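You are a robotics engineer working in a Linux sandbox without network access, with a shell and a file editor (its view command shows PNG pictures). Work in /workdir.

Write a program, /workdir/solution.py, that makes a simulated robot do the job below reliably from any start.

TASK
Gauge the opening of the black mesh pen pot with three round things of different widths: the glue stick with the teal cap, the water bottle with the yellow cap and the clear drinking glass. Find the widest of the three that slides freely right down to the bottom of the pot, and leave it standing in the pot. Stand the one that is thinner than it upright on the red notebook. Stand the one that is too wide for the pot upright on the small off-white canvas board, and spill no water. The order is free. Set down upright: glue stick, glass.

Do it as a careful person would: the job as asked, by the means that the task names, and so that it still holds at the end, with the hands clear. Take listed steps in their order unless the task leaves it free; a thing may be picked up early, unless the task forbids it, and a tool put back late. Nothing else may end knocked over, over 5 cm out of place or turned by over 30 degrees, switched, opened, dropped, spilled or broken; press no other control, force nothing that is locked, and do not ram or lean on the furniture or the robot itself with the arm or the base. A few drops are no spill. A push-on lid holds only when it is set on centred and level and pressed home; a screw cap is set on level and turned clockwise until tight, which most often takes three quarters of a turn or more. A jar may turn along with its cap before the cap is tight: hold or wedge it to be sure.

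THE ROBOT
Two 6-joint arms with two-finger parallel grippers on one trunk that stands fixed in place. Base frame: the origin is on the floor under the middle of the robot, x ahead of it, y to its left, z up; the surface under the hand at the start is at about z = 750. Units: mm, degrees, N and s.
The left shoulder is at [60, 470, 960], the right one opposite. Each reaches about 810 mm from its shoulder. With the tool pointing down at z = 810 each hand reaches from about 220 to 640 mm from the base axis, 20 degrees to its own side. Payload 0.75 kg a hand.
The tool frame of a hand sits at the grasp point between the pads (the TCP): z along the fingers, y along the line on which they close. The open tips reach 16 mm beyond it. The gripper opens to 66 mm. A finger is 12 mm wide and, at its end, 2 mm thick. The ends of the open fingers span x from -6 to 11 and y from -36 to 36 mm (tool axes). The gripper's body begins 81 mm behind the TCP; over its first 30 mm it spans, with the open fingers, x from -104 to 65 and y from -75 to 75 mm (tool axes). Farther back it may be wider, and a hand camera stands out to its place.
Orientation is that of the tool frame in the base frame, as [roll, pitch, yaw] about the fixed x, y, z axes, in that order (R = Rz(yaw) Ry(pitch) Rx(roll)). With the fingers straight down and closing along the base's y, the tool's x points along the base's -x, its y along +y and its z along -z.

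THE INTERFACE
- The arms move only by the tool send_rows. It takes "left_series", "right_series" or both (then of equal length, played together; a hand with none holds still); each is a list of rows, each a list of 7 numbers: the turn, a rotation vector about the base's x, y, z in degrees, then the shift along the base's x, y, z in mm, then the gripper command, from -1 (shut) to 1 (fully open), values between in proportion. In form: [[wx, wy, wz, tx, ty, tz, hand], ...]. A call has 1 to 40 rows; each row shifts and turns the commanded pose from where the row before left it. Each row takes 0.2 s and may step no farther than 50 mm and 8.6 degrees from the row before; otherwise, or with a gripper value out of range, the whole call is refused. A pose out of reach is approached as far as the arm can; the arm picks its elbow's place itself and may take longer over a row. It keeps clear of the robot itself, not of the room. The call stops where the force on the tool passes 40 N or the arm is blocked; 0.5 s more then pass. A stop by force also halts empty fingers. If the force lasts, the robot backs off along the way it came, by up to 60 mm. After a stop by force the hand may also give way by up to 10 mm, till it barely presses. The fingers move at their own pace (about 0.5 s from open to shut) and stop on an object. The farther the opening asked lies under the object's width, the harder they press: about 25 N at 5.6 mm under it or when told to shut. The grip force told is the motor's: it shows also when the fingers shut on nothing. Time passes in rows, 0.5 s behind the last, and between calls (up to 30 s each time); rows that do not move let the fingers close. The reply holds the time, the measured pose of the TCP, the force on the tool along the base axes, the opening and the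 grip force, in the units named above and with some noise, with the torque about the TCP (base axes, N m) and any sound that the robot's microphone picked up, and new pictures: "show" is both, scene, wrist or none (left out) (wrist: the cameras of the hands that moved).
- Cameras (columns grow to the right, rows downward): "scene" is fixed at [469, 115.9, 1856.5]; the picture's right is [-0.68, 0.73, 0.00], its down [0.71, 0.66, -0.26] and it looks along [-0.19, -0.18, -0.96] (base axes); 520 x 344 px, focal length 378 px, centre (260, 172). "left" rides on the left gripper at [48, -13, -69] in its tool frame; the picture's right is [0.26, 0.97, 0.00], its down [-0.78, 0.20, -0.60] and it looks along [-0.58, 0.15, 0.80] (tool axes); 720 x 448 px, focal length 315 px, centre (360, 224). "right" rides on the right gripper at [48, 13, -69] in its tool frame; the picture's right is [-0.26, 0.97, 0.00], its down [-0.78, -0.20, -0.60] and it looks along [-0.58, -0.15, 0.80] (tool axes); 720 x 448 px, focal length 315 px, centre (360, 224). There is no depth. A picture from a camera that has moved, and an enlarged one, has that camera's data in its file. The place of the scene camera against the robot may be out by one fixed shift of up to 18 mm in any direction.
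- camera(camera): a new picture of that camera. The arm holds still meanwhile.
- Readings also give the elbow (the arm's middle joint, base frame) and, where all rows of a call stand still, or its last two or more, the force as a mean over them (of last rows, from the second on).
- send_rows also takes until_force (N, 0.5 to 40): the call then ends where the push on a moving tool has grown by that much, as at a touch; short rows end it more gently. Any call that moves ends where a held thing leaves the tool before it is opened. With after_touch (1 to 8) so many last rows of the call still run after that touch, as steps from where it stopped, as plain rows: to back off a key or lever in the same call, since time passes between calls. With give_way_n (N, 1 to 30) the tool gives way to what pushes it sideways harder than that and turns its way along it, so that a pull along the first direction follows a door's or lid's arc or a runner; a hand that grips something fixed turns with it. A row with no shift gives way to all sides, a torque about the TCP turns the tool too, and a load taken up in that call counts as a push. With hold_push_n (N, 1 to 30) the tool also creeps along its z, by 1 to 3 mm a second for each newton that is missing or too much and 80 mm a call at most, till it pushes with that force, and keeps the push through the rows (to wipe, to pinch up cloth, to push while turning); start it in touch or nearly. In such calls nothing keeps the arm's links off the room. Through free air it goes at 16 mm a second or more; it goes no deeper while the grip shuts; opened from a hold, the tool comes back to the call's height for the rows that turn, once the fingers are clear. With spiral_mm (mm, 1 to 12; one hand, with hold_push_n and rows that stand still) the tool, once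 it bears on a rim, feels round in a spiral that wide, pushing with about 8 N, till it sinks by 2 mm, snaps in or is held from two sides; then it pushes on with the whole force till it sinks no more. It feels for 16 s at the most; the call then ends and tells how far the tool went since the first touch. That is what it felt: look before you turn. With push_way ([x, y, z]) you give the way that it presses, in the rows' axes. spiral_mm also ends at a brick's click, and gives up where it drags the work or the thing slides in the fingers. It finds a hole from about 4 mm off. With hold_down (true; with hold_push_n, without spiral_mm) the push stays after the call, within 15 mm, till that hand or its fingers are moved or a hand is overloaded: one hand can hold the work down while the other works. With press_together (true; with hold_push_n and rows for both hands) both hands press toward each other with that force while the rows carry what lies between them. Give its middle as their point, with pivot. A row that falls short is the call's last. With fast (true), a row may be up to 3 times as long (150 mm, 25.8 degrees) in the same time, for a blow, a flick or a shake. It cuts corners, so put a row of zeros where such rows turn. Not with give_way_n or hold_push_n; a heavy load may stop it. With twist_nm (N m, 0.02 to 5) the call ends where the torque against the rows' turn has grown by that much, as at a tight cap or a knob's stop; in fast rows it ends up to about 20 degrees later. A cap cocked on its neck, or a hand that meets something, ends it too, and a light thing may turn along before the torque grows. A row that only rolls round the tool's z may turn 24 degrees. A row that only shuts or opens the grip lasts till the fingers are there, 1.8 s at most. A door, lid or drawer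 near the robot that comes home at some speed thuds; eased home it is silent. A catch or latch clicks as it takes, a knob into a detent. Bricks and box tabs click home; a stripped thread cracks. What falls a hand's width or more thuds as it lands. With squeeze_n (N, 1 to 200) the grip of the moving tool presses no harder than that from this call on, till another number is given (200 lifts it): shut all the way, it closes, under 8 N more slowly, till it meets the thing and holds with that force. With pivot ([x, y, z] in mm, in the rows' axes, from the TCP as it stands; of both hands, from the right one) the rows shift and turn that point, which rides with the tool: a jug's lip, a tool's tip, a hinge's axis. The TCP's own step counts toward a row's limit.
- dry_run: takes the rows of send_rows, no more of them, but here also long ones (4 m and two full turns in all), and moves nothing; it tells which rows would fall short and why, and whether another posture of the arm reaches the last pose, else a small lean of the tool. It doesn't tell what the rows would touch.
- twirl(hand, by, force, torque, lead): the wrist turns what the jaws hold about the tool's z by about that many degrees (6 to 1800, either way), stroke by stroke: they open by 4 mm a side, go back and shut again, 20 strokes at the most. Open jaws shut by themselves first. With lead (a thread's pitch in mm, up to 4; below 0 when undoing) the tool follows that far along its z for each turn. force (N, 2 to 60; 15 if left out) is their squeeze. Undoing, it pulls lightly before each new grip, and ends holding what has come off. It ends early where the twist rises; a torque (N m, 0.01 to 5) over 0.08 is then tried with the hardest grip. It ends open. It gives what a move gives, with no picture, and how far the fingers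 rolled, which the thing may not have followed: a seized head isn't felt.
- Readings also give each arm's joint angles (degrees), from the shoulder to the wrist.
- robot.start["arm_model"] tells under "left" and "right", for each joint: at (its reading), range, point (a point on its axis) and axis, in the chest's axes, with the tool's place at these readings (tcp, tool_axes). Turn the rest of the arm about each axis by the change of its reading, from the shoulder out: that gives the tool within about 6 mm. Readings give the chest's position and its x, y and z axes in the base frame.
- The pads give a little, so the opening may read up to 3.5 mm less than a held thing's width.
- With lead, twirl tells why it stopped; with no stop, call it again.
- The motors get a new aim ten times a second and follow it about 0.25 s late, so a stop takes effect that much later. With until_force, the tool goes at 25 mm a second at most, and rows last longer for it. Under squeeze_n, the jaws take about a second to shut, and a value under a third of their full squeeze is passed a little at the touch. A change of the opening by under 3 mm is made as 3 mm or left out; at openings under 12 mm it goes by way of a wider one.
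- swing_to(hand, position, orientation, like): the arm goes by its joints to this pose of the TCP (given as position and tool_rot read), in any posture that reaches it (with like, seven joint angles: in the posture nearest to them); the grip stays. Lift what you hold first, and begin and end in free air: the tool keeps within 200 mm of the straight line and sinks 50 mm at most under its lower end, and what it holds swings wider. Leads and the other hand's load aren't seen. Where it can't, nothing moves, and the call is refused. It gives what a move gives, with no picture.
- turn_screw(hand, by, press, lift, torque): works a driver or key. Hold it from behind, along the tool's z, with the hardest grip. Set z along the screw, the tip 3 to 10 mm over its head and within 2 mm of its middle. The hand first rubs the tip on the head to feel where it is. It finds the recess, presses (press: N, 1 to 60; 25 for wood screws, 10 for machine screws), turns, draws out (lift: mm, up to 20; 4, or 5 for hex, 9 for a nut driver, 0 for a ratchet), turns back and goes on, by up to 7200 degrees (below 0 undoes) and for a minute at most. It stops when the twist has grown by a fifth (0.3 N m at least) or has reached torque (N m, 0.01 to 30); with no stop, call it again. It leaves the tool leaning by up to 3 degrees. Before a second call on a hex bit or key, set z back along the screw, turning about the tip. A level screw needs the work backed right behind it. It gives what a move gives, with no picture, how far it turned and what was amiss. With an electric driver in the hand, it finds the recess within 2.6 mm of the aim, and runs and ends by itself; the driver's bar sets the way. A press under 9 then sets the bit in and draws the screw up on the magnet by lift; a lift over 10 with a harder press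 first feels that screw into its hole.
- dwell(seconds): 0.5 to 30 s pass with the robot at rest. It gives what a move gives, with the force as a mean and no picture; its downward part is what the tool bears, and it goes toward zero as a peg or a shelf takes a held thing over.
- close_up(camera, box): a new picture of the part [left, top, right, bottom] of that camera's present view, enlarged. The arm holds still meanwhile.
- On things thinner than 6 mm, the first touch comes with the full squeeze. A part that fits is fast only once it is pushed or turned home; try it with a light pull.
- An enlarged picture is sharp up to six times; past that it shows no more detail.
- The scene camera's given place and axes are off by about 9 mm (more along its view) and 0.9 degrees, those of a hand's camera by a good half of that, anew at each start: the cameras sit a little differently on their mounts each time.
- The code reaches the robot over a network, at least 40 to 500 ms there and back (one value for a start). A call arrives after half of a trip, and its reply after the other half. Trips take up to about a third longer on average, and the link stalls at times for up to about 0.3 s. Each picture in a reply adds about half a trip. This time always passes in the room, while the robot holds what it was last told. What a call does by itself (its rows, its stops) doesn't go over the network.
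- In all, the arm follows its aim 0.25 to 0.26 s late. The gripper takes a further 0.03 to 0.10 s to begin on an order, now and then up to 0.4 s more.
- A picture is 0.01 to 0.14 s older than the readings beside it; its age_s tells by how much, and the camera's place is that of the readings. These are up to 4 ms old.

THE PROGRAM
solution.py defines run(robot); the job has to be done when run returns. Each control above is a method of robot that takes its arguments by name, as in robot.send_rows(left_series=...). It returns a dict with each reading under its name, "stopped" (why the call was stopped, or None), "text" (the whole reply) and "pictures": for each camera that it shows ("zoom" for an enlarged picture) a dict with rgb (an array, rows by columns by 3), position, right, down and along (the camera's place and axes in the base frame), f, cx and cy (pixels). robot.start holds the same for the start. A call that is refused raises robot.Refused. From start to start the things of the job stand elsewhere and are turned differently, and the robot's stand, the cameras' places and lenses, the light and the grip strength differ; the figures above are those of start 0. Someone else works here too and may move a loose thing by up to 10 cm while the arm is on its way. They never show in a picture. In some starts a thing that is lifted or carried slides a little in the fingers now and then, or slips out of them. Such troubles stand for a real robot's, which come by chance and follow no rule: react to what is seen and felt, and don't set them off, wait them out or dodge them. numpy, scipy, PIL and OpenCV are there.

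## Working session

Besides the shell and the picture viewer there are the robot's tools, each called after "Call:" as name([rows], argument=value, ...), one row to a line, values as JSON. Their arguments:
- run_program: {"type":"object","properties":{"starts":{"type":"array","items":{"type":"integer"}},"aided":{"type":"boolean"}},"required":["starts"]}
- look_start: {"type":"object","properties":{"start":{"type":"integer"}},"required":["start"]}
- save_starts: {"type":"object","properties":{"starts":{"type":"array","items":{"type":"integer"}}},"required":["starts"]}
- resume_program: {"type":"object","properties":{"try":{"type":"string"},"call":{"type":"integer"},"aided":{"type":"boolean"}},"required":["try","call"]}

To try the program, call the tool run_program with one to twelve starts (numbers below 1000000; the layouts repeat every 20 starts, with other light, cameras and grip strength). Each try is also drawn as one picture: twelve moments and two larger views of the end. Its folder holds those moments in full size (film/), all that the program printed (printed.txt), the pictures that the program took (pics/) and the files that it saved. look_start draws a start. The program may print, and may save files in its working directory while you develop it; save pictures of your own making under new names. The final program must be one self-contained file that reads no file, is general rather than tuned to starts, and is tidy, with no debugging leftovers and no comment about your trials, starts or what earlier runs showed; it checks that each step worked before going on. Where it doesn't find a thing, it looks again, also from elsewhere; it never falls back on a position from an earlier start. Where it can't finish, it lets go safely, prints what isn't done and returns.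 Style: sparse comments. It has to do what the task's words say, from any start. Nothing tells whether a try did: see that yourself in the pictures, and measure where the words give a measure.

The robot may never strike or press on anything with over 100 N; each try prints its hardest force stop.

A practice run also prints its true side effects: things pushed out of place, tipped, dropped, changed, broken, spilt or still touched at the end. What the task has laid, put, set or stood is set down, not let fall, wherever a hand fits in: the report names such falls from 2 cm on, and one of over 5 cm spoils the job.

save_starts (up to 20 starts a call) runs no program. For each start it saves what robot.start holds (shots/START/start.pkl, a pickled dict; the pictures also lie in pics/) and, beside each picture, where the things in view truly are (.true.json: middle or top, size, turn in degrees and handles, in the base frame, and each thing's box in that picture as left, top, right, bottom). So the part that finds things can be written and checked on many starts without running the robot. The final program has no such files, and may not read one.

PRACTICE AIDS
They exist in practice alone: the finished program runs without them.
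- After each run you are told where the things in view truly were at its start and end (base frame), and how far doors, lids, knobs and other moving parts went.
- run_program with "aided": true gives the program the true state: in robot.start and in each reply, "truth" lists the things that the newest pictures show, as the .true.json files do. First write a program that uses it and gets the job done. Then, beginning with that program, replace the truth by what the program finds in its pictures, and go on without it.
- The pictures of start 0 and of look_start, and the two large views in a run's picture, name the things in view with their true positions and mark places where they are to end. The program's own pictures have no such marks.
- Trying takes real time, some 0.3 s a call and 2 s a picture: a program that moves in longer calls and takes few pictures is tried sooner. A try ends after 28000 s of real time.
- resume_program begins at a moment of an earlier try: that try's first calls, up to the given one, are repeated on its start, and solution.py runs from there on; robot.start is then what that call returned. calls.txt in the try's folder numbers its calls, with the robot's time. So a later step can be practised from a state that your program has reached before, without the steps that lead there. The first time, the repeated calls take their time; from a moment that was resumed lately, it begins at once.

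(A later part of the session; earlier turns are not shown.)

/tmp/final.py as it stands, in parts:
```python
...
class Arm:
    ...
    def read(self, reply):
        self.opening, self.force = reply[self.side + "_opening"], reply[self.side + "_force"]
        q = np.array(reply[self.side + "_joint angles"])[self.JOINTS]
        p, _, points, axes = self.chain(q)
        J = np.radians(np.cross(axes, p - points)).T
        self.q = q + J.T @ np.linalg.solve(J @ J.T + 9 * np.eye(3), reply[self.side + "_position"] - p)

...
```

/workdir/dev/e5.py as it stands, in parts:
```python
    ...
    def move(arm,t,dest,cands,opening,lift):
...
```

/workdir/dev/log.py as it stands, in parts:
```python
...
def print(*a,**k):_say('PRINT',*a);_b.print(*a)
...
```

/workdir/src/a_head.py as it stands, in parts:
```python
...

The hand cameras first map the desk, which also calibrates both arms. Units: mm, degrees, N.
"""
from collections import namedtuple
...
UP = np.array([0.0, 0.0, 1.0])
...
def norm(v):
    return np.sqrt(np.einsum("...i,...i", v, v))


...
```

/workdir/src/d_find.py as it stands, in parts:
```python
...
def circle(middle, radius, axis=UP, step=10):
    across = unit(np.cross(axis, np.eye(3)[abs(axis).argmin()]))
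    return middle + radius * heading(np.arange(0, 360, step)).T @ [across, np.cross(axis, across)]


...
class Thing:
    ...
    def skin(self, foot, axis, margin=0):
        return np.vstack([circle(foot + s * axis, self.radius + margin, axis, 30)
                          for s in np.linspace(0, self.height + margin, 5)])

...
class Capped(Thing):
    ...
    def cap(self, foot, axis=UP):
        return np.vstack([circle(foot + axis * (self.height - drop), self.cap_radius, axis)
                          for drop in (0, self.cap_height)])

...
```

```bash
cd /workdir && cat src/f_job.py; cat dev/log.py; cat dev/sum.sh
```

```text
Grasp = namedtuple("Grasp", "offset R back bend cost")
Load = namedtuple("Load", "thing foot axis view slid")
Plan = namedtuple("Plan", "score thing target arm grasp turn")


class Stick(Capped):
    opening, squeeze, held, lift, reach = 60, 200, (19, 28), 34, 780

    def grasps(self, ahead):
        for turn, tilt, rise in product(range(-120, 121, 12), (-20, 0, 10, 20, 30, 40, 55), (0, 10)):
            yield Grasp((73 + rise) * UP, tool(ahead + turn, tilt), 75 * UP, 1, abs(turn) / 20 + abs(tilt) / 10 + rise)


class Bottle(Capped):
    """Hangs in the fingers by its cap. A hard grip would bite into the thin neck."""

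    opening, squeeze, held, lift, reach = JAWS, 12, (22, 36), 24, 688

    def __init__(self):
        super().__init__("water bottle", 32, 216, "yellow", 16, 19)
        self.cylinders = [(32, 158), (27, 178), (19, 216)]

    def grasps(self, ahead):
        for turn, tilt in product((0, -20, 20), (90, 97, 104)):
            yield Grasp(194 * UP, tool(ahead + turn, tilt), at(-75 * heading(ahead + turn), 10), -1,
                        abs(turn) / 4 + (tilt - 90) / 4)


class Glass(Vessel):
    opening, squeeze, held, lift, reach = 36, 200, (1.5, 8), 26, 688

    def grasps(self, ahead):
        for turn, side, tilt in product(range(-120, 121, 15), (90, -90), (-15, 0, 15, 30)):
            R = tool(ahead + turn, tilt) @ rot([3.5 * np.sign(side), 0, 0])
            wall = at((self.radius - 3.5) * heading(ahead + turn + side), self.height - 19)
            yield Grasp(wall - 3 * R[:, 0], R, 72 * UP, 1, abs(turn) / 20 + abs(tilt) / 2)


class Job(Cell):
    def __init__(self, robot):
        self.stick = Stick("glue stick", 12.5, 95, "teal", 12.3, 34)
        self.bottle = Bottle()
        self.glass = Glass("glass", 40, 92, True)
        self.pot = Vessel("pen pot", 40, 98, False)
        self.notebook = Flat("notebook", (155, 210), 13, "red")
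        self.board = Flat("canvas board", (150, 100), 3, "white")
        super().__init__(robot, [self.stick, self.bottle, self.glass, self.pot, self.notebook, self.board])
        self.targets, self.plan, self.ground = {}, None, []

    def clear_hands(self):
        if self.plan:
            if self.plan.arm.load:
                self.put_down(self.plan.arm)
            self.withdraw(self.plan.arm)
            self.plan = None
        for arm in sorted(self.arms, key=lambda arm: -arm.bend):
            if arm.bend < 0:
                self.flip(arm)
            if self.calibrated:
                self.travel(arm, self.stop(arm, 0), 30)
            if arm.grip < 1:
                self.jaws(arm, JAWS)

    def withdraw(self, arm):
        """Rise straight up, in case something nearby has been moved."""
        p, R = arm.pose()
        least, top = min(self.clearance(arm, arm.q) - 2, 20), None
        for z in np.arange(p[2] + 25, 1070, 25):
            q = arm.solve(at(p, z), R, arm.bend)
            if q is None or q[2] < 50 or self.clearance(arm, q) < least:
                break
            top = at(p, z)
        if top is not None:
            self.glide(arm, (top, R), 20)

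    def locate(self, things, views):
        for thing in things:
            thing.foot = thing.find(views, self.bottle) if isinstance(thing, Vessel) else thing.find(views)
            if thing.foot is not None and thing.foot[2] < DESK + 3:
                self.ground.append(thing.foot)

    def relocate(self, arm, things):
        """Find things again with the other hand; True if any has moved. One not found is avoided where it was."""
        feet = [thing.foot for thing in things]
        self.locate(things, self.survey_alone(self.other(arm)))
        lost = [thing.name for thing in things if thing.foot is None]
        for thing, foot in zip(things, feet):
            if thing.foot is None:
                thing.foot = foot
        if lost:
            raise Trouble(f"the {lost[0]} is out of sight")
        return any(norm(thing.foot - foot) > 10 for thing, foot in zip(things, feet))

    def seat(self, target):
        return target.foot + 4 * UP if target is self.pot else target.top

    def done(self, thing):
        target = self.targets[thing]
        if thing.foot is None or target.foot is None:
            return False
        gap = thing.foot - self.seat(target)
        return abs(gap[2]) < 7 and norm(gap[:2]) < (12 if target is self.pot else target.radius - thing.radius * 0.75)

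    def vacant(self, thing):
        """Spots of bare desk for a thing, between places where things have stood."""
        ends = np.unique(np.round(np.array(self.ground) / 10) * 10, axis=0)
        spots = np.vstack([np.linspace(a, b, 7) for a, b in combinations(ends, 2)])
        spots = [thing.foot] + [at(spot * 20, DESK) for spot in np.unique(np.round(spots[:, :2] / 20), axis=0)]
        others = [other for other in self.things if other is not thing and other.foot is not None]
        return [spot for spot in spots if all(other.distance(spot[None])[0] > thing.radius + 12 for other in others)]

    def room(self, arm, thing, poses, bend):
        """The clearance at some poses, and what it costs that the arm is stretched there."""
        joints = [arm.solve(*pose, bend) for pose in poses]
        spare = thing.reach - norm((poses[0][0] - arm.shoulder)[:2])
        if spare < 0 or any(q is None for q in joints):
            return -np.inf, 0
        return (min(35, *(self.clearance(arm, q, [thing], thing.opening) for q in joints)),
                max(0, 14 - spare / 5, *((70 - q[2]) / 3 for q in joints)))

    def plans(self, thing, target):
        """Arms and grasps that take a thing to a target, with the turn on the way."""
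        seat, rise = self.seat(target), UP * (135 if target is self.pot else 35)
        for arm in self.arms:
            ahead = bearing(thing.foot - arm.shoulder)
            sweep = bearing(seat - arm.shoulder) - ahead
            for grasp in thing.grasps(ahead):
                p = thing.foot + grasp.offset
                first, strain = self.room(arm, thing, [(p + s * grasp.back, grasp.R) for s in (0, 0.5, 1)], grasp.bend)
                for extra in (0, 30, -30, 60, -60) if first > 6 else ():
                    turn = rot(UP * (sweep + extra))
                    end, R = seat + turn @ grasp.offset, turn @ grasp.R
                    last, more = self.room(arm, thing, [(end + s, R) for s in (0, rise, turn @ grasp.back)], grasp.bend)
                    if last > 6:
                        way = [between((p + rise, grasp.R), (end + rise, R), s) for s in (0.25, 0.5, 0.75)]
                        hindrance = np.clip(10 - self.room(arm, thing, way, grasp.bend)[0], 0, 60) / 4
                        score = min(first, last) - grasp.cost - abs(extra) / 8 - max(strain, more) - hindrance
                        yield Plan(score, thing, target, arm, grasp, turn)
                    if last >= first:
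                        break

    def best_plan(self, thing, target, doubt=0):
        return max(self.plans(thing, target), key=lambda plan: plan.score + self.random.normal(0, doubt), default=None)

    def options(self, thing, doubt):
        """The direct move, or else moves to bare spots from where a hand can go on."""
        direct = self.best_plan(thing, self.targets[thing], doubt)
        if direct:
            return [direct]
        spots = self.random.permutation(self.vacant(thing)[1:])[:80]
        plans = filter(None, (self.best_plan(thing, Thing("desk", 0, 0, spot)) for spot in spots))
        useful = (plan for plan in plans if self.prospect(plan, [thing]) > plan.score - 60)
        return [plan._replace(score=plan.score - 55) for plan in islice(useful, 5)]

    def prospect(self, plan, things):
        """How well a move goes, with the other moves after it in their best order. The bottle had better come last."""
        foot, plan.thing.foot = plan.thing.foot, self.seat(plan.target)
        left = [thing for thing in things if not self.done(thing)]
        later = filter(None, (self.best_plan(thing, self.targets[thing]) for thing in left))
        rest = max((self.prospect(other, left) for other in later), default=-60 * len(left))
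        plan.thing.foot = foot
        return plan.score + rest - 3 * len(left) * (plan.target is self.pot)

    def choose(self, things, doubt):
        """The next move; after failures, chance has a say."""
        things = [thing for thing in things if thing.foot is not None and self.targets[thing].foot is not None]
        plans = [plan for thing in things for plan in self.options(thing, doubt)]
        if not plans:
            raise Trouble("nothing that is left can be found and reached")
        return max(plans, key=lambda plan: self.prospect(plan, things) + self.random.normal(0, 3 * doubt))

    def confirm(self, arm, thing):
        foot = thing.refind(self.look(arm), thing.foot, lattice(14, -3, 3))
        if foot is None:
            raise Trouble(f"the {thing.name} is not where it was")
        if self.check_desk(arm):
            raise Trouble("something has been moved")
        return at(foot, thing.foot[2])

    def pick(self, thing, arm, grasp):
        if arm.bend != grasp.bend:
            self.flip(arm)
        self.jaws(arm, thing.opening)
        self.travel(arm, (thing.foot + grasp.offset + grasp.back, grasp.R), 4)
        for share in (0.6, 0):
            thing.foot = self.confirm(arm, thing)
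            goal = thing.foot + grasp.offset + share * grasp.back, grasp.R
            self.glide(arm, goal, 10)
        self.settle(arm, goal, 2)
        self.jaws(arm, 0, thing.squeeze)
        p, R = arm.pose()
        foot = R.T @ (thing.foot - p)
        foot[1] = -grasp.offset @ grasp.R[:, 1]
        thing.foot, arm.load = at(p + R @ foot, thing.foot[2]), Load(thing, foot, R.T @ UP, self.look(arm), 0)
        if not arm.has_hold:
            raise Trouble(f"the {thing.name} is not in the fingers")

    def check_hold(self, arm):
        """Follow the load as it slides down in the fingers; True if it has done so."""
        load, view = arm.load, self.look(arm)
        view.P, view.R = load.view.P, load.view.R
        slid = load.thing.sunk(load.view, view)
        if slid < load.slid + 6:
            return False
        arm.load = load._replace(foot=load.foot - (slid - load.slid) * load.axis, slid=slid)
        if slid > load.thing.height - self.plan.grasp.offset[2]:
            raise Trouble(f"the {load.thing.name} has slid too far")
        return True

    def check_desk(self, arm):
        """Follow things that someone moves; True if there were any."""
        things = self.disturbed(arm, self.plan.thing)
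        return bool(things) and self.relocate(arm, things)

    def carry(self, arm, foot, R, checks=()):
        """Raise the load and take it level to a place, in short legs; False as soon as a check notes a change."""
        start = arm.pose()
        way = [arm.holding(at(arm.hanging, foot[2]), start[1])]
        for rising in (True, False):
            if not rising:
                start, way = arm.pose(), self.route(arm, arm.holding(foot, R), True)
            for a, b in zip([start] + way, way):
                for share in np.linspace(0, 1, int(span(a, b) / 70 + 1.93))[1:]:
                    self.glide(arm, between(a, b, share), 9)
                    if any(check(arm) for check in checks):
                        return False
        return True

    def lower(self, arm, seat, R):
        """Go down until the load bears on something, then ease off; returns the height left above the seat."""
        goal, pressed, friction = arm.holding(seat, R)[0], 0, 10
        height = arm.pose()[0][2] - goal[2]
        for _ in range(60):
            before, step = height, np.clip(height / 3, 4, 10)
            self.glide(arm, (goal + (before - step) * UP, R), 6)
            height = arm.pose()[0][2] - goal[2]
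            if before - height > 0.45 * step:
                pressed, friction = min(step - before + height, 0), arm.force[2]
            else:
                pressed += step - before + height
            if pressed > (11 if height < 6 else 22) or pressed > 3 and arm.force[2] > friction + 9 or height < -22:
                break
        self.play({arm: [[0, 0, 0, 0, 0, float(max(pressed, 0)), arm.grip]]})
        return height

    def release(self, arm):
        thing, grasp = arm.load.thing, self.plan.grasp
        p, R = arm.pose()
        self.jaws(arm, thing.opening)
        thing.foot, arm.load = at(arm.hanging, min(arm.hanging[2], DESK + 13)), None
        self.glide(arm, (p + R @ grasp.R.T @ grasp.back, R), 10)

    def put_down(self, arm):
        """Stand the load on the nearest bare spot, if it is still held, and let go."""
        thing, here, R = arm.load.thing, arm.hanging, arm.pose()[1]
        spots = sorted(self.vacant(thing), key=lambda spot: norm(spot - at(here, DESK)) + norm(spot - thing.foot) / 2)
        for spot in spots[:40]:
            if not arm.has_hold:
                break
            goal = arm.holding(spot, rot(UP * turn_between(here - arm.shoulder, spot - arm.shoulder, UP)) @ R)
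            if self.room(arm, thing, [goal], arm.bend)[0] > 6:
                with suppress(Trouble):
                    height = self.pot.height + 25 if here[2] > DESK + 60 else np.clip(here[2] - DESK, 15, thing.lift)
                    self.carry(arm, spot + height * UP, goal[1])
                    if self.lower(arm, spot, goal[1]) < 30:
                        break
        else:
            self.lower(arm, at(arm.hanging, DESK), arm.pose()[1])
        self.release(arm)

    def align(self, arm):
        """Measure where the hanging bottle and the pot are with the other hand's camera; False if it sees no pot."""
        sides, gaps = [], []
        for view in self.watch(self.other(arm), self.pot.top + 30 * UP, [self.bottle, self.pot]):
            pot = np.tanh(self.pot.flanks(view, self.pot.foot, np.arange(15, 90, 2), [0]) / 0.2).mean((0, 3))[:, 0]
            steps = self.bottle.flanks(view, at(self.pot.foot, arm.hanging[2]), np.arange(6, 135, 2),
                                       np.arange(-4, 4.1, 0.5))
            bottle = np.tanh(abs(ndimage.uniform_filter1d(steps, 5)) / 0.3).mean((0, 3)).max(1)
            if pot.max() < 0.3:
                return False
            sides.append(unit(np.cross(UP, view.P - self.pot.foot)))
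            gaps.append(SHIFTS[[pot.argmax(), bottle.argmax()]])
        self.pot.foot, bottle = self.pot.foot + np.linalg.lstsq(sides, gaps, 0.1)[0].T
        arm.load = arm.load._replace(foot=arm.load.foot + arm.pose()[1].T @ at(bottle - arm.hanging, 0))
        return True

    def insert(self, arm, R):
        """Try the bottle in the pot; True if it slides right down."""
        if not self.carry(arm, self.pot.top + 26 * UP, R, [self.check_hold]):
            return False
        if not self.align(arm):
            self.relocate(arm, [self.pot])
            return False
        self.settle(arm, arm.holding(self.pot.top + 22 * UP, R), 2)
        return self.lower(arm, self.seat(self.pot), R) < 25

    def stand(self, arm, target, R):
        """Stand the load on the middle of something flat; True if that is still in place."""
        if not self.carry(arm, target.foot + arm.load.thing.lift * UP, R, [self.check_hold, self.check_desk]):
            return False
        return self.lower(arm, target.top, R) < 30 and not self.check_desk(arm)

    def deliver(self, plan):
        self.plan, arm, target, R = plan, plan.arm, plan.target, plan.turn @ plan.grasp.R
        self.pick(plan.thing, arm, plan.grasp)
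        if not any(self.insert(arm, R) if target is self.pot else self.stand(arm, target, R) for _ in range(6)):
            raise Trouble(f"the {plan.thing.name} does not come to rest in its place")
        self.release(arm)

    def gauge(self, views):
        """Compare the glass with the pot's opening by eye. The next widest thing has to prove its fit by sliding in."""
        if self.glass.foot is None or self.pot.foot is None:
            raise Trouble("the glass and the pen pot are not both to be seen")
        if self.glass.rim(views) + WALL / 2 < self.pot.rim(views) - WALL / 2:
            raise Trouble("the glass does not look too wide for the pen pot")
        return {self.stick: self.notebook, self.glass: self.board, self.bottle: self.pot}

    def assess(self):
        """Look the desk over with empty hands; returns the things that are not yet in their places."""
        self.clear_hands()
        views = self.survey()
        self.locate(self.things, views)
        missing = [thing for thing in self.things if thing.foot is None]
        if missing:
            views = views + [view for arm in self.arms for view in self.survey_alone(arm, 60)]
            self.locate(missing, views)
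        self.targets = self.targets or self.gauge(views)
        return [thing for thing in self.targets if not self.done(thing)]

    def work(self):
        left, failures = [self.stick, self.glass, self.bottle], 0
        for _ in range(12):
            try:
                left = self.assess()
                if not left:
                    return
                self.deliver(self.choose(left, min(failures, 3)))
            except (Trouble, self.robot.Refused) as trouble:
                failures += 1
                print("Looking again:", trouble)
        with suppress(Trouble, self.robot.Refused):
            left = self.assess()
        if left:
            print("Not done:", ", ".join(thing.name for thing in left))


def run(robot):
    Job(robot).work()





import pickle as _pickle, time as _time, builtins as _b, traceback as _tb
_out=open('out.txt','w');_S={'t':0,'T':{},'n':0,'d':0,'pics':0}
_NAMES={'glue stick':'stick','water bottle':'bottle','pen pot':'pot','brush water glass':'glass','notebook':'book','small canvas board':'board'}
def _say(*a):_b.print('%4.0f c%-3d'%(_S['t'],_S['n'])+' '*_S['d'],*a,file=_out,flush=True)
def print(*a,**k):_say('PRINT',*a);_b.print(*a)
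def _truth(r):
    T={x['name']:np.array(x['centre']) for x in r.get('truth',[])}
    if all(k in T for k in('lid','water bottle','pen pot')):_S['rel']=(T['pen pot']-2*T['water bottle']+T['lid'])[:2]
    for x in r.get('truth',[]):
        n=_NAMES.get(x['name'])
        if n:
            v=np.array([*x['centre'][:2],x['foot_top_z'][0],x['tilt']],float);o=_S['T'].get(n)
            if o is None or abs(v-o).max()>1.5:
                _S['T'][n]=v
                if o is not None:_say('   ~',n,v.astype(int),'' if _S.get('held')==n else 'MOVED %d'%norm((v-o)[:3]))
class _Spy:
    def __init__(s,r):s.r=r;s.start=r.start;s.Refused=r.Refused;s.log=open('log.pkl','wb');_pickle.dump(('start',{},r.start),s.log);_truth(r.start)
    def __getattr__(s,n):
        f=getattr(s.r,n)
        def g(**k):
            r=f(**k);_pickle.dump((n,k,r),s.log);_S['n']+=1;_S['t']=r.get('time',_S['t']);_truth(r)
            if r.get('stopped'):_say('STOPPED',r['stopped'])
            return r
        return g
def _f(x):
    if isinstance(x,Thing):return x.name
    if callable(x):return ''
    if isinstance(x,Arm):return x.side
    if isinstance(x,View):return 'view%s'%getattr(x,'agree','')
    if type(x).__name__=='Plan':return 'plan(%s %.0f %s cost %.1f > %s)'%(x.thing.name,x.score,x.arm.side,x.grasp.cost,x.target.name)
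    if type(x).__name__=='Grasp':return 'grasp'
    if getattr(x,'shape',0)==(3,3):return ''
    if isinstance(x,(tuple,list)):return '('+' '.join(_f(y) for y in x if getattr(y,'shape',0)!=(3,3))+')' if len(x)<6 else '[%d]'%len(x)
    if isinstance(x,(float,np.floating)):return '%.1f'%x
    return str(x).replace('\n','')
def _trace(cls,name):
    f=getattr(cls,name,None)
    if f is None:return
    def g(s,*a,**k):
        n0=_S['n'];_S['d']+=1
        try:r=f(s,*a,**k)
        except Trouble as e:_S['d']-=1;_say(name,'TROUBLE',e);raise
        _S['d']-=1;x=''
        for arm in s.arms:
            if arm.load:_S['held']=[v for k,v in _NAMES.items() if k.split()[-1]==arm.load.thing.name.split()[-1]][0]
        if name=='release':_S['held']=None
        if name in('settle','travel'):
            p,R=a[0].pose();x='err %s %.1f calls %d'%(p-a[1][0],norm(rotvec(R@a[1][1].T)),_S['n']-n0)
            if name=='travel' or len(a)>2 and a[2]>3:return r
        if name=='locate':a=();x=' '.join('%s %s'%(t.name[-5:],t.foot) for t in s.things)+'\n   TRUE '+' '.join('%s %s'%(k,v.astype(int)) for k,v in _S['T'].items())
        if name=='check_hold':
            p,R=a[0].pose();x='o %.1f foot %s slid %.0f'%(a[0].opening,a[0].hanging,_S['sunk'])
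        if name in('confirm',):x='%s%.2f'%_S['evidence']
        if name=='align':x='%s true %s'%((s.pot.foot-a[0].hanging)[:2],_S.get('rel'))
        if name=='disturbed':x=' '.join('%s %.2f'%kv for kv in _S.pop('change',{}).items())
        _say(name,*[_f(y) for y in a if not(name=='settle')],'->',_f(r) if r is not None else '',x)
        _S.setdefault('ev',[]).append((name,_S['n'],_f(a)))
        return r
    setattr(cls,name,g)
for _n in('settle travel locate disturbed relocate choose confirm pick check_hold carry lower release deliver flip align recover put_down watch stand_up relay gauge').split():_trace(Job,_n)
def _tap(cls,name,g):
    f=getattr(cls,name)
    def h(s,*a):r=f(s,*a);g(s,a,r);return r
    setattr(cls,name,h)
for _c in(Capped,Vessel):
    _tap(_c,'sunk',lambda s,a,r:_S.update(sunk=r));_tap(_c,'evidence',lambda s,a,r:_S.update(evidence=(a[2][r.argmax()],r.max())))
_tap(Thing,'change',lambda s,a,r:_S.setdefault('change',{}).update({s.name[-4:]:r}))
_tap(DeskMap,'fit',lambda s,a,r:_S.update(v=[(v.P,v.R) for v in s.views]))
_oi=Job.__init__
def _ni(s,r):_oi(s,r);_S['job']=s
Job.__init__=_ni
_run=run
def run(robot):
    np.set_printoptions(precision=1,suppress=True,linewidth=170)
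    s=_Spy(robot)
    try:_run(s)
    except Exception:_say(_tb.format_exc());_b.print('CRASH')
    finally:
        s.log.close();j=_S['job']
        if j.calibrated:_pickle.dump(dict(v=_S['v'],ev=_S.get('ev'),**{a.side:a.error for a in j.arms}),open('map.pkl','wb'))
#!/bin/bash
# short digest of runs: dev/sum.sh 012
for d in /workdir/runs/$1_start*; do echo "== ${d##*/}"; grep -E "MOVED ([6-9]|[0-9][0-9])|STOPPED|PRINT|Error|check_hold.* -[12][0-9]\.\]|${2:-align}" $d/out.txt | cut -c1-170 | tr -s ' '; done
```

```bash
cd /workdir && pgrep -af 'free -m' ; (nohup bash -c 'while true; do echo "$(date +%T) $(free -m | awk "/Mem/{print \$3, \$7}")"; sleep 20; done' > /tmp/mem.txt 2>&1 &) ; sleep 1; cat /tmp/mem.txt; grep -n "axis" src/d_find.py src/e_cell.py src/f_job.py; python -m pyflakes solution.py 2>&1 | head; awk 'length>120{print FILENAME": "FNR}' src/*.py; du -sh runs; df -h /workdir | tail -1
```

```text
07:19:38 347 3636
src/d_find.py:29:def circle(middle, radius, axis=UP, step=10):
src/d_find.py:30:    across = unit(np.cross(axis, np.eye(3)[abs(axis).argmin()]))
src/d_find.py:31:    return middle + radius * heading(np.arange(0, 360, step)).T @ [across, np.cross(axis, across)]
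src/d_find.py:46:        self.foot, self.axis, self.unrest = foot, UP, 0.2
src/d_find.py:51:        return self.foot + self.height * self.axis
src/d_find.py:54:        along = (points - self.foot) @ self.axis
src/d_find.py:55:        across = norm(points - self.foot - along[:, None] * self.axis)
src/d_find.py:59:    def skin(self, foot, axis, margin=0):
src/d_find.py:60:        return np.vstack([circle(foot + s * axis, self.radius + margin, axis, 30)
src/d_find.py:73:        mask = shown & after.silhouette(self.skin(self.foot, self.axis, 30 if self.height < 20 else 5))
src/d_find.py:96:    def cap(self, foot, axis=UP):
src/d_find.py:97:        return np.vstack([circle(foot + axis * (self.height - drop), self.cap_radius, axis)
src/e_cell.py:47:            skin = arm.load.thing.skin(p + R @ arm.load.foot, R @ arm.load.axis)
src/f_job.py:2:Load = namedtuple("Load", "thing foot axis view slid")
src/f_job.py:106:        ends = np.unique(np.round(np.array(self.ground) / 10) * 10, axis=0)
src/f_job.py:108:        spots = [thing.foot] + [at(spot * 20, DESK) for spot in np.unique(np.round(spots[:, :2] / 20), axis=0)]
src/f_job.py:205:        arm.load = load._replace(foot=load.foot - (slid - load.slid) * load.axis, slid=slid)
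python3.13: No module named pyflakes
16G	runs
/dev/vda        252G   19G   63G  24% /
```

```bash
cd /workdir && ls runs | sed 's/_start.*//' | sort | uniq -c | awk '{printf "%s:%s ", $2,$1}'; echo; for d in runs/0{2,3}*_start*; do [ -f $d/out.txt ] || continue; awk -v d=${d##*/} '/pick /{th=$0; sub(/.*pick /,"",th); split(th,a," "); cur=a[1]} /check_hold.*True/{print d, cur, $0} /slipped|slid too/{print d, cur, $0}' $d/out.txt | cut -c1-140 | tr -s ' '; done | head -70
```

```text
013:6 015:6 016:6 017:6 021:6 025:6 026:6 027:8 028:8 029:8 030:8 032:7 033:12 
021_start107 glass 243 c112 check_hold right -> True o 3.2 foot [ 449.4 -217.9 763.1] [ 2. -1. -7.]0.22
021_start112 glass 247 c118 check_hold right -> True o 3.9 foot [ 373.2 -326.3 772.6] [-1. 1. -6.]0.31
025_start215 glass 209 c88 check_hold right -> True o 3.5 foot [ 429.5 -276.3 754.1] [ 2. -2. -20.]0.18
025_start215 water 495 c226 check_hold right -> True o 25.6 foot [418.5 -24.7 790.5] [-2. -1. -9.]0.10
025_start235 glass 241 c123 check_hold right -> True o 3.5 foot [ 373.1 -164.1 756.9] [ 1. 2. -11.]0.31
026_start116 glass 119 c45 check_hold right -> True o 3.8 foot [ 426.9 -275.8 769. ] [ 0. -2. -7.]0.31
026_start116 water 446 c195 check_hold right -> True o 25.3 foot [422.4 -90.8 797.4] [-2. -1. -6.]0.10
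026_start117 water 388 c180 check_hold left -> True o 25.4 foot [451.2 -50.7 785.1] [-2. 1. -7.]0.11
026_start215 glue 112 c41 check_hold left -> True o 23.4 foot [524.9 129.8 767.7] [ 2. -1. -11.]0.28
026_start215 glass 296 c134 check_hold TROUBLE the glass has slid too far
026_start215 glass 296 c134 carry TROUBLE the glass has slid too far
026_start215 glass 296 c134 deliver TROUBLE the glass has slid too far
026_start215 glass 296 c134 PRINT Looking again: the glass has slid too far
026_start215 glass 430 c194 check_hold TROUBLE the glass has slid too far
026_start215 glass 430 c194 carry TROUBLE the glass has slid too far
026_start215 glass 430 c194 deliver TROUBLE the glass has slid too far
026_start215 glass 430 c194 PRINT Looking again: the glass has slid too far
026_start215 glass 743 c334 check_hold right -> True o 2.9 foot [ 404.9 -218.4 759.2] [ 2. 2. -10.]0.23
026_start255 glass 291 c138 check_hold right -> True o 2.9 foot [ 377.7 -163.9 756.1] [ 2. -2. -13.]0.24
027_start120 water 354 c177 check_hold right -> True o 24.9 foot [ 555.2 -208.6 867.3] slid 7
027_start125 glass 225 c111 check_hold right -> True o 3.7 foot [ 409.4 -181.7 768.6] slid 10
027_start125 glass 230 c116 check_hold TROUBLE the glass has slid too far
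027_start125 glass 230 c116 carry TROUBLE the glass has slid too far
027_start125 glass 230 c116 deliver TROUBLE the glass has slid too far
027_start125 glass 230 c116 PRINT Looking again: the glass has slid too far
027_start125 glass 233 c117 carry TROUBLE the glass has slipped out
028_start128 water 127 c48 check_hold left -> True o 25.0 foot [366.9 76.2 868.5] slid 8
029_start136 glass 116 c44 check_hold right -> True o 4.2 foot [ 423.3 -285. 763.6] slid 12
029_start136 glue 286 c125 check_hold left -> True o 23.1 foot [565.7 79.7 770.4] slid 10
030_start143 glass 241 c113 carry TROUBLE the glass has slipped out
030_start143 glass 241 c113 deliver TROUBLE the glass has slipped out
030_start143 glass 241 c113 PRINT Looking again: the glass has slipped out
032_start160 glue 104 c43 carry TROUBLE the glue stick has slipped out
032_start160 glue 104 c43 deliver TROUBLE the glue stick has slipped out
032_start160 glue 104 c43 PRINT Looking again: the glue stick has slipped out
032_start161 glue 117 c43 carry TROUBLE the glue stick has slipped out
032_start161 glue 117 c43 deliver TROUBLE the glue stick has slipped out
032_start161 glue 117 c43 PRINT Looking again: the glue stick has slipped out
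032_start166 glue 122 c43 carry TROUBLE the glue stick has slipped out
032_start166 glue 122 c43 deliver TROUBLE the glue stick has slipped out
032_start166 glue 122 c43 PRINT Looking again: the glue stick has slipped out
032_start178 glue 102 c43 carry TROUBLE the glue stick has slipped out
032_start178 glue 102 c43 deliver TROUBLE the glue stick has slipped out
032_start178 glue 102 c43 PRINT Looking again: the glue stick has slipped out
033_start5012 water 291 c125 check_hold right -> True o 24.4 foot [423.6 -4.5 865.2] slid 7
033_start5012 glass 459 c205 check_hold right -> True o 2.8 foot [ 346.2 -279.8 762.1] slid 12
033_start5014 glass 259 c112 check_hold right -> True o 3.8 foot [ 430.3 -106. 760.2] slid 12
033_start5015 glue 106 c42 check_hold left -> True o 23.3 foot [523.6 127.4 767.4] slid 12
```

```bash
cd /workdir && cp -r src /tmp/src_before_tidy && python - <<'E'
import re
p='src/d_find.py';s=open(p).read()
def rep(a,b):
    global s
    assert s.count(a)==1,(a,s.count(a))
    s=s.replace(a,b)
rep("        self.foot, self.axis, self.unrest = foot, UP, 0.2\n","        self.foot, self.unrest = foot, 0.2\n")
rep("return self.foot + self.height * self.axis","return self.foot + self.height * UP")
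rep("""        along = (points - self.foot) @ self.axis
        across = norm(points - self.foot - along[:, None] * self.axis)
""","""        across, along = norm((points - self.foot)[:, :2]), points[:, 2] - self.foot[2]
""")
rep("self.skin(self.foot, self.axis, 30","self.skin(self.foot, UP, 30")
rep("""    def cap(self, foot, axis=UP):
        return np.vstack([circle(foot + axis * (self.height - drop), self.cap_radius, axis)
                          for drop in (0, self.cap_height)])
""","""    def cap(self, foot):
        return np.vstack([circle(foot + (self.height - drop) * UP, self.cap_radius) for drop in (0, self.cap_height)])
""")
open(p,'w').write(s)
p='src/a_head.py';s=open(p).read()
rep('''The hand cameras first map the desk, which also calibrates both arms. Units: mm, degrees, N.
''','''The hand cameras first map the desk, which also calibrates both arms. The glass's rim is measured against the pot's
opening, and the bottle has to slide right down under a light push. The desk is looked over again after each move.
Units: mm, degrees, N.
''')
open(p,'w').write(s)
E
cat src/*.py > /tmp/final.py; awk 'length>120{print FILENAME": "FNR}' /tmp/final.py
python - <<'E'
import ast,re,collections
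src=open('/tmp/final.py').read()
t=ast.parse(src)
names=collections.Counter(re.findall(r'[A-Za-z_]\w*',src))
for n in ast.walk(t):
    if isinstance(n,(ast.FunctionDef,ast.ClassDef)) and names[n.name]<2: print('unused def',n.name)
    if isinstance(n,(ast.Import,ast.ImportFrom)):
        for a in n.names:
            if names[a.asname or a.name]<2: print('unused import',a.name)
    if isinstance(n,ast.FunctionDef):
        used={x.id for x in ast.walk(n) if isinstance(x,ast.Name) and isinstance(x.ctx,ast.Load)}
        for a in n.args.args:
            if a.arg not in used and a.arg!='self': print('unused arg',n.name,a.arg)
        for x in ast.walk(n):
            if isinstance(x,ast.Name) and isinstance(x.ctx,ast.Store) and x.id not in used and x.id!='_': print('unused var',n.name,x.id)
attrs_s={x.attr for x in ast.walk(t) if isinstance(x,ast.Attribute) and isinstance(x.ctx,ast.Store)}
attrs_l={x.attr for x in ast.walk(t) if isinstance(x,ast.Attribute) and isinstance(x.ctx,ast.Load)}
print('attrs never read',attrs_s-attrs_l)
for n in t.body:
    if isinstance(n,ast.Assign):
        for x in n.targets:
            if names[x.id]<2: print('unused const',x.id)
E
grep -n "^$" /tmp/final.py | awk -F: 'NR>2 && $1==p+1 && p==q+1 {print "3 blank lines at",$1} {q=p;p=$1}'; tail -c 80 /tmp/final.py | od -c | tail -4; grep -n -B3 "^class\|^def \|^[A-Z][A-Za-z]* = " /tmp/final.py | grep -A3 -E "^[0-9]+-\s+\S" | grep -B3 -E "^[0-9]+:" | head -0
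```

```text
unused var match rows
unused var match rows
unused def run
unused arg sunk before
attrs never read set()
0000040   e   f   t   )   )  \n  \n  \n   d   e   f       r   u   n   (
0000060   r   o   b   o   t   )   :  \n                   J   o   b   (
0000100   r   o   b   o   t   )   .   w   o   r   k   (   )  \n  \n  \n
0000120
```

```bash
cd /workdir && cat > dev/build.py <<'E'
import glob,sys
parts=[open(p).read().strip('\n') for p in sorted(glob.glob('/workdir/src/*.py'))]
if len(sys.argv)>1: parts+= [open('/workdir/dev/%s.py'%n).read().strip('\n') for n in sys.argv[1:]]
open('/workdir/solution.py','w').write('\n\n\n'.join(parts)+'\n')
E
python dev/build.py && python -c "import ast;ast.parse(open('solution.py').read())" && wc solution.py && grep -n "#" solution.py && head -12 solution.py && md5sum solution.py
```

```text
 1279  7949 62575 solution.py
107:    # Joint offsets, sag of shoulder, elbow and wrist, base shift, camera turn, camera shift.
457:COLOURS = {  # hue and its tolerance, least saturation, least value
710:    # Views of the left hand: TCP, azimuth and tilt. The right hand mirrors them. The last is where a hand rests.
"""Gauge the pen pot: bottle into the pot, glue stick onto the notebook, glass onto the canvas board.

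The hand cameras first map the desk, which also calibrates both arms. The glass's rim is measured against the pot's
opening, and the bottle has to slide right down under a light push. The desk is looked over again after each move.
Units: mm, degrees, N.
"""
from collections import namedtuple
from contextlib import suppress
from functools import cached_property
from itertools import combinations, islice, product

import cv2
c52206415632e7fac996f0a3e0cab629  solution.py
```

Call:
run_program(starts=[6000,6001,6002,6003,6004,6005,6006,6011])

```text
start 6000: the program ran to its end; ended at 489 s after 244 calls; force stops 0; side effects: none; picture: runs/034_start6000/film.png
truly, at the start (base frame, mm): glue stick middle [527.0, 86.0, 798.0], turned 151.0 degrees; notebook middle [434.0, 262.0, 756.0], turned 57.0 degrees; water bottle middle [551.0, -213.0, 856.0], turned -4.0 degrees; pen pot middle [412.0, -69.0, 799.0], turned -174.0 degrees; brush water glass middle [424.0, -257.0, 796.0], turned 7.0 degrees; small canvas board middle [380.0, -470.0, 751.0], turned -35.0 degrees; lid middle [551.0, -213.0, 960.0], turned -4.0 degrees; white eraser middle [630.0, -355.0, 756.0], turned -65.0 degrees; short yellow pencil middle [676.0, -101.0, 768.0], turned 71.0 degrees; clear ruler middle [665.0, -121.0, 764.0], turned 92.0 degrees
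truly, at the end (base frame, mm): glue stick middle [433.0, 262.0, 811.0], turned 160.0 degrees; notebook middle [434.0, 262.0, 756.0], turned 57.0 degrees; water bottle middle [414.0, -70.0, 860.0], turned 17.0 degrees; pen pot middle [412.0, -69.0, 799.0], turned -174.0 degrees; brush water glass middle [380.0, -473.0, 799.0], turned -27.0 degrees; small canvas board middle [380.0, -470.0, 751.0], turned -35.0 degrees; lid middle [414.0, -70.0, 964.0], turned 17.0 degrees; art brush middle [615.0, 300.0, 755.0], turned -91.0 degrees; white eraser middle [630.0, -355.0, 756.0], turned -65.0 degrees; art brush middle [655.0, 300.0, 755.0], turned -88.0 degrees; green soft lead pencil middle [595.0, -500.0, 754.0], turned 86.0 degrees
truly, parts that move: lamp shade turns from -50 (shut) to 50 (open) degrees: -0 at the start, -0 to -0 on the way, -0 at the end; watercolour box lid turns from 0 (shut) to 115 (open) degrees: 115 at the start, 115 to 115 on the way, 115 at the end; right table drawer slides from 0 (shut) to 320 (open) mm: 0 at the start, 0 to 0 on the way, 0 at the end

start 6001: the program ran to its end; ended at 544 s after 248 calls; force stops 0; side effects: none; picture: runs/034_start6001/film.png
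truly, at the start (base frame, mm): glue stick middle [402.0, 141.0, 798.0], turned 16.0 degrees; notebook middle [462.0, 358.0, 756.0], turned -114.0 degrees; water bottle middle [388.0, -14.0, 856.0], turned -161.0 degrees; pen pot middle [512.0, 24.0, 799.0], turned -110.0 degrees; brush water glass middle [511.0, -241.0, 796.0], turned -130.0 degrees; small canvas board middle [463.0, -389.0, 751.0], turned -100.0 degrees; lid middle [388.0, -14.0, 960.0], turned -161.0 degrees
truly, at the end (base frame, mm): glue stick middle [464.0, 353.0, 811.0], turned 45.0 degrees; notebook middle [462.0, 358.0, 756.0], turned -114.0 degrees; water bottle middle [512.0, 20.0, 860.0], turned -149.0 degrees; pen pot middle [514.0, 22.0, 799.0], turned -111.0 degrees; brush water glass middle [461.0, -391.0, 799.0], turned -140.0 degrees; small canvas board middle [463.0, -389.0, 751.0], turned -100.0 degrees; lid middle [512.0, 20.0, 964.0], turned -149.0 degrees; art brush middle [615.0, 350.0, 755.0], turned -91.0 degrees; white eraser middle [630.0, -305.0, 756.0], turned -65.0 degrees; green soft lead pencil middle [595.0, -450.0, 754.0], turned 86.0 degrees; art brush middle [655.0, 350.0, 755.0], turned -88.0 degrees
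truly, parts that move: lamp shade turns from -50 (shut) to 50 (open) degrees: -0 at the start, -0 to -0 on the way, -0 at the end; watercolour box lid turns from 0 (shut) to 115 (open) degrees: 115 at the start, 115 to 115 on the way, 115 at the end; lamp arm turns from -25 (shut) to 45 (open) degrees: -0 at the start, -0 to -0 on the way, -0 at the end; lamp switch slides from 0 (shut) to 3 (open) mm: -0 at the start, -0 to -0 on the way, -0 at the end

start 6002: the program ran to its end; ended at 642 s after 284 calls; force stops 0; side effects: none; picture: runs/034_start6002/film.png
truly, at the start (base frame, mm): glue stick middle [447.0, 200.0, 798.0], turned -134.0 degrees; notebook middle [321.0, 336.0, 756.0], turned -175.0 degrees; water bottle middle [458.0, -67.0, 856.0], turned -80.0 degrees; pen pot middle [417.0, 100.0, 799.0], turned -104.0 degrees; brush water glass middle [443.0, -162.0, 796.0], turned -176.0 degrees; small canvas board middle [367.0, -397.0, 751.0], turned 71.0 degrees; lid middle [458.0, -67.0, 960.0], turned -80.0 degrees; white eraser middle [580.0, -255.0, 756.0], turned -65.0 degrees; clear ruler middle [615.0, -21.0, 764.0], turned 92.0 degrees; short yellow pencil middle [626.0, -1.0, 768.0], turned 71.0 degrees; lamp shade middle [684.0, 42.0, 1272.0], turned to -0.0 degrees (shut -50.0, open 50.0); green soft lead pencil middle [545.0, -400.0, 754.0], turned 86.0 degrees; drawing of the hut middle [655.0, 0.0, 763.0], its own corners [[760.0, -148.0, 763.0], [760.0, 149.0, 763.0], [550.0, 148.0, 763.0], [550.0, -149.0, 763.0]], 100% lying open
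truly, at the end (base frame, mm): glue stick middle [321.0, 331.0, 811.0], turned -126.0 degrees; notebook middle [321.0, 336.0, 756.0], turned -175.0 degrees; water bottle middle [416.0, 100.0, 860.0], turned -68.0 degrees; pen pot middle [417.0, 100.0, 799.0], turned -104.0 degrees; brush water glass middle [366.0, -398.0, 799.0], turned 156.0 degrees; small canvas board middle [367.0, -397.0, 751.0], turned 71.0 degrees; lid middle [417.0, 100.0, 964.0], turned -68.0 degrees; art brush middle [565.0, 400.0, 755.0], turned -91.0 degrees; green soft lead pencil middle [545.0, -400.0, 754.0], turned 86.0 degrees; white eraser middle [580.0, -255.0, 756.0], turned -65.0 degrees; art brush middle [605.0, 400.0, 755.0], turned -88.0 degrees
truly, parts that move: lamp shade turns from -50 (shut) to 50 (open) degrees: -0 at the start, -0 to -0 on the way, -0 at the end; watercolour box lid turns from 0 (shut) to 115 (open) degrees: 115 at the start, 115 to 115 on the way, 115 at the end; lamp arm turns from -25 (shut) to 45 (open) degrees: -0 at the start, -0 to -0 on the way, -0 at the end; right table drawer slides from 0 (shut) to 320 (open) mm: 0 at the start, 0 to 0 on the way, 0 at the end; shavings drawer slides from 0 (shut) to 50 (open) mm: 0 at the start, 0 to 0 on the way, 0 at the end

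start 6003: the program ran to its end; ended at 474 s after 246 calls; force stops 0; side effects: none; picture: runs/034_start6003/film.png
truly, at the start (base frame, mm): glue stick middle [409.0, 149.0, 798.0], turned 41.0 degrees; notebook middle [428.0, 374.0, 756.0], turned -52.0 degrees; water bottle middle [409.0, -63.0, 856.0], turned -91.0 degrees; pen pot middle [456.0, 72.0, 799.0], turned -84.0 degrees; brush water glass middle [448.0, -194.0, 796.0], turned 5.0 degrees; small canvas board middle [366.0, -379.0, 751.0], turned 41.0 degrees; lid middle [409.0, -63.0, 960.0], turned -91.0 degrees; art brush middle [615.0, 350.0, 755.0], turned -91.0 degrees
truly, at the end (base frame, mm): glue stick middle [430.0, 367.0, 811.0], turned 68.0 degrees; notebook middle [428.0, 374.0, 756.0], turned -52.0 degrees; water bottle middle [453.0, 74.0, 860.0], turned -81.0 degrees; pen pot middle [455.0, 73.0, 799.0], turned -84.0 degrees; brush water glass middle [364.0, -379.0, 799.0], turned -10.0 degrees; small canvas board middle [366.0, -379.0, 751.0], turned 41.0 degrees; lid middle [453.0, 74.0, 964.0], turned -81.0 degrees; art brush middle [615.0, 350.0, 755.0], turned -91.0 degrees; green soft lead pencil middle [595.0, -450.0, 754.0], turned 86.0 degrees; white eraser middle [630.0, -305.0, 756.0], turned -65.0 degrees; art brush middle [655.0, 350.0, 755.0], turned -88.0 degrees
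truly, parts that move: left table drawer slides from 0 (shut) to 320 (open) mm: 0 at the start, 0 to 0 on the way, 0 at the end; right table drawer slides from 0 (shut) to 320 (open) mm: 0 at the start, 0 to 0 on the way, 0 at the end; watercolour box lid turns from 0 (shut) to 115 (open) degrees: 115 at the start, 115 to 115 on the way, 115 at the end; lamp shade turns from -50 (shut) to 50 (open) degrees: -0 at the start, -0 to -0 on the way, -0 at the end; lamp arm turns from -25 (shut) to 45 (open) degrees: -0 at the start, -0 to -0 on the way, -0 at the end

start 6004: the program ran to its end; ended at 488 s after 248 calls; force stops 0; side effects: none; picture: runs/034_start6004/film.png
truly, at the start (base frame, mm): glue stick middle [426.0, 145.0, 798.0], turned 65.0 degrees; notebook middle [415.0, 431.0, 756.0], turned -108.0 degrees; water bottle middle [353.0, -39.0, 856.0], turned 76.0 degrees; pen pot middle [484.0, 11.0, 799.0], turned 95.0 degrees; brush water glass middle [417.0, -158.0, 796.0], turned -77.0 degrees; small canvas board middle [355.0, -354.0, 751.0], turned 9.0 degrees; lid middle [353.0, -39.0, 960.0], turned 76.0 degrees; short yellow pencil middle [626.0, -1.0, 768.0], turned 71.0 degrees; clear ruler middle [615.0, -21.0, 764.0], turned 92.0 degrees; lamp shade middle [684.0, 42.0, 1272.0], turned to -0.0 degrees (shut -50.0, open 50.0); drawing of the hut middle [655.0, 0.0, 763.0], its own corners [[760.0, -148.0, 763.0], [760.0, 149.0, 763.0], [550.0, 148.0, 763.0], [550.0, -149.0, 763.0]], 100% lying open; green writing pad middle [660.0, -2.0, 761.0], turned 93.0 degrees; blue lap board middle [668.0, -1.0, 755.0], turned 91.0 degrees
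truly, at the end (base frame, mm): glue stick middle [418.0, 426.0, 811.0], turned 99.0 degrees; notebook middle [415.0, 431.0, 756.0], turned -108.0 degrees; water bottle middle [483.0, 9.0, 860.0], turned 90.0 degrees; pen pot middle [484.0, 11.0, 799.0], turned 95.0 degrees; brush water glass middle [355.0, -352.0, 799.0], turned -103.0 degrees; small canvas board middle [355.0, -354.0, 751.0], turned 9.0 degrees; lid middle [483.0, 9.0, 964.0], turned 90.0 degrees; art brush middle [565.0, 400.0, 755.0], turned -91.0 degrees; green soft lead pencil middle [545.0, -400.0, 754.0], turned 86.0 degrees; art brush middle [605.0, 400.0, 755.0], turned -88.0 degrees; white eraser middle [580.0, -255.0, 756.0], turned -65.0 degrees
truly, parts that move: lamp shade turns from -50 (shut) to 50 (open) degrees: -0 at the start, -0 to -0 on the way, -0 at the end; watercolour box lid turns from 0 (shut) to 115 (open) degrees: 115 at the start, 115 to 115 on the way, 115 at the end; shavings drawer slides from 0 (shut) to 50 (open) mm: 0 at the start, 0 to 0 on the way, 0 at the end; lamp switch slides from 0 (shut) to 3 (open) mm: -0 at the start, -0 to -0 on the way, -0 at the end; lamp arm turns from -25 (shut) to 45 (open) degrees: -0 at the start, -0 to -0 on the way, -0 at the end

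start 6005: the program ran to its end; ended at 468 s after 243 calls; force stops 0; side effects: none; picture: runs/034_start6005/film.png
truly, at the start (base frame, mm): glue stick middle [480.0, 115.0, 798.0], turned -143.0 degrees; notebook middle [411.0, 309.0, 756.0], turned 33.0 degrees; water bottle middle [506.0, -165.0, 856.0], turned 49.0 degrees; pen pot middle [484.0, -3.0, 799.0], turned 170.0 degrees; brush water glass middle [393.0, -133.0, 796.0], turned 127.0 degrees; small canvas board middle [475.0, -334.0, 751.0], turned -6.0 degrees; lid middle [506.0, -165.0, 960.0], turned 49.0 degrees; art brush middle [615.0, 300.0, 755.0], turned -91.0 degrees
truly, at the end (base frame, mm): glue stick middle [418.0, 311.0, 811.0], turned -127.0 degrees; notebook middle [411.0, 309.0, 756.0], turned 33.0 degrees; water bottle middle [484.0, -4.0, 860.0], turned 63.0 degrees; pen pot middle [484.0, -3.0, 799.0], turned 170.0 degrees; brush water glass middle [475.0, -331.0, 799.0], turned 100.0 degrees; small canvas board middle [475.0, -334.0, 751.0], turned -6.0 degrees; lid middle [484.0, -4.0, 964.0], turned 63.0 degrees; art brush middle [615.0, 300.0, 755.0], turned -91.0 degrees; white eraser middle [630.0, -355.0, 756.0], turned -65.0 degrees; art brush middle [655.0, 300.0, 755.0], turned -88.0 degrees; green soft lead pencil middle [595.0, -500.0, 754.0], turned 86.0 degrees
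truly, parts that move: watercolour box lid turns from 0 (shut) to 115 (open) degrees: 115 at the start, 115 to 115 on the way, 115 at the end; lamp shade turns from -50 (shut) to 50 (open) degrees: -0 at the start, -0 to -0 on the way, -0 at the end

start 6006: the program ran to its end; ended at 497 s after 243 calls; force stops 0; side effects: none; picture: runs/034_start6006/film.png
truly, at the start (base frame, mm): glue stick middle [314.0, 208.0, 798.0], turned -47.0 degrees; notebook middle [318.0, 358.0, 756.0], turned -82.0 degrees; water bottle middle [354.0, -47.0, 856.0], turned -104.0 degrees; pen pot middle [415.0, 109.0, 799.0], turned -25.0 degrees; brush water glass middle [253.0, -44.0, 796.0], turned 162.0 degrees; small canvas board middle [391.0, -251.0, 751.0], turned -120.0 degrees; lid middle [354.0, -47.0, 960.0], turned -104.0 degrees; clear ruler middle [565.0, -21.0, 764.0], turned 92.0 degrees; short yellow pencil middle [576.0, -1.0, 768.0], turned 71.0 degrees; white eraser middle [530.0, -255.0, 756.0], turned -65.0 degrees; drawing of the hut middle [605.0, 0.0, 763.0], its own corners [[710.0, -149.0, 763.0], [710.0, 148.0, 763.0], [500.0, 148.0, 763.0], [500.0, -149.0, 763.0]], 100% lying open; green writing pad middle [610.0, -2.0, 761.0], turned 93.0 degrees; blue lap board middle [618.0, -1.0, 755.0], turned 91.0 degrees; lamp shade middle [634.0, 42.0, 1272.0], turned to -0.0 degrees (shut -50.0, open 50.0); green soft lead pencil middle [495.0, -400.0, 754.0], turned 86.0 degrees
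truly, at the end (base frame, mm): glue stick middle [327.0, 350.0, 811.0], turned -25.0 degrees; notebook middle [318.0, 358.0, 756.0], turned -82.0 degrees; water bottle middle [413.0, 111.0, 860.0], turned -91.0 degrees; pen pot middle [416.0, 109.0, 799.0], turned -26.0 degrees; brush water glass middle [390.0, -249.0, 799.0], turned 131.0 degrees; small canvas board middle [391.0, -251.0, 751.0], turned -120.0 degrees; lid middle [413.0, 111.0, 964.0], turned -91.0 degrees; art brush middle [515.0, 400.0, 755.0], turned -91.0 degrees; green soft lead pencil middle [495.0, -400.0, 754.0], turned 86.0 degrees; white eraser middle [530.0, -255.0, 756.0], turned -65.0 degrees; art brush middle [555.0, 400.0, 755.0], turned -88.0 degrees; lamp shade middle [634.0, 42.0, 1272.0], turned to -0.0 degrees (shut -50.0, open 50.0); even-sided set square middle [633.0, -436.0, 751.0], turned -86.0 degrees; lamp arm middle [801.0, 316.0, 1195.0], turned to -0.0 degrees (shut -25.0, open 45.0); protractor middle [636.0, -303.0, 751.0], turned -98.0 degrees; watercolour box middle [655.0, 385.0, 757.0], turned -90.0 degrees
truly, parts that move: lamp shade turns from -50 (shut) to 50 (open) degrees: -0 at the start, -0 to -0 on the way, -0 at the end; lamp arm turns from -25 (shut) to 45 (open) degrees: -0 at the start, -0 to -0 on the way, -0 at the end; watercolour box lid turns from 0 (shut) to 115 (open) degrees: 115 at the start, 115 to 115 on the way, 115 at the end; left table drawer slides from 0 (shut) to 320 (open) mm: 0 at the start, 0 to 0 on the way, 0 at the end; lamp switch slides from 0 (shut) to 3 (open) mm: -0 at the start, -0 to -0 on the way, -0 at the end

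start 6011: the program ran to its end; ended at 490 s after 246 calls; force stops 0; side effects: none; picture: runs/034_start6011/film.png
truly, at the start (base frame, mm): glue stick middle [536.0, 173.0, 798.0], turned -60.0 degrees; notebook middle [438.0, 439.0, 756.0], turned -90.0 degrees; water bottle middle [368.0, 20.0, 856.0], turned -60.0 degrees; pen pot middle [409.0, 176.0, 799.0], turned -99.0 degrees; brush water glass middle [367.0, -258.0, 796.0], turned 107.0 degrees; small canvas board middle [401.0, -390.0, 751.0], turned -167.0 degrees; lid middle [368.0, 20.0, 960.0], turned -60.0 degrees
truly, at the end (base frame, mm): glue stick middle [438.0, 432.0, 811.0], turned -33.0 degrees; notebook middle [438.0, 439.0, 756.0], turned -90.0 degrees; water bottle middle [412.0, 176.0, 860.0], turned -46.0 degrees; pen pot middle [411.0, 176.0, 799.0], turned -100.0 degrees; brush water glass middle [401.0, -391.0, 799.0], turned 89.0 degrees; small canvas board middle [401.0, -390.0, 751.0], turned -167.0 degrees; lid middle [412.0, 176.0, 964.0], turned -46.0 degrees; art brush middle [615.0, 400.0, 755.0], turned -91.0 degrees; green soft lead pencil middle [595.0, -400.0, 754.0], turned 86.0 degrees; white eraser middle [630.0, -255.0, 756.0], turned -65.0 degrees; art brush middle [655.0, 400.0, 755.0], turned -88.0 degrees
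truly, parts that move: watercolour box lid turns from 0 (shut) to 115 (open) degrees: 115 at the start, 115 to 115 on the way, 115 at the end; lamp switch slides from 0 (shut) to 3 (open) mm: -0 at the start, -0 to -0 on the way, -0 at the end; lamp shade turns from -50 (shut) to 50 (open) degrees: -0 at the start, -0 to -0 on the way, -0 at the end; lamp arm turns from -25 (shut) to 45 (open) degrees: -0 at the start, -0 to -0 on the way, -0 at the end
```

```bash
cd /workdir; sort -k2 -n /tmp/mem.txt | tail -3; for d in runs/034_*; do echo "== $d: $(cat $d/printed.txt | head -5)"; done
```

```text
07:28:38 2062 1921
07:22:38 2086 1897
07:29:38 2089 1895
== runs/034_start6000: 
== runs/034_start6001: 
== runs/034_start6002: 
== runs/034_start6003: 
== runs/034_start6004: 
== runs/034_start6005: 
== runs/034_start6006: 
== runs/034_start6011: 
```

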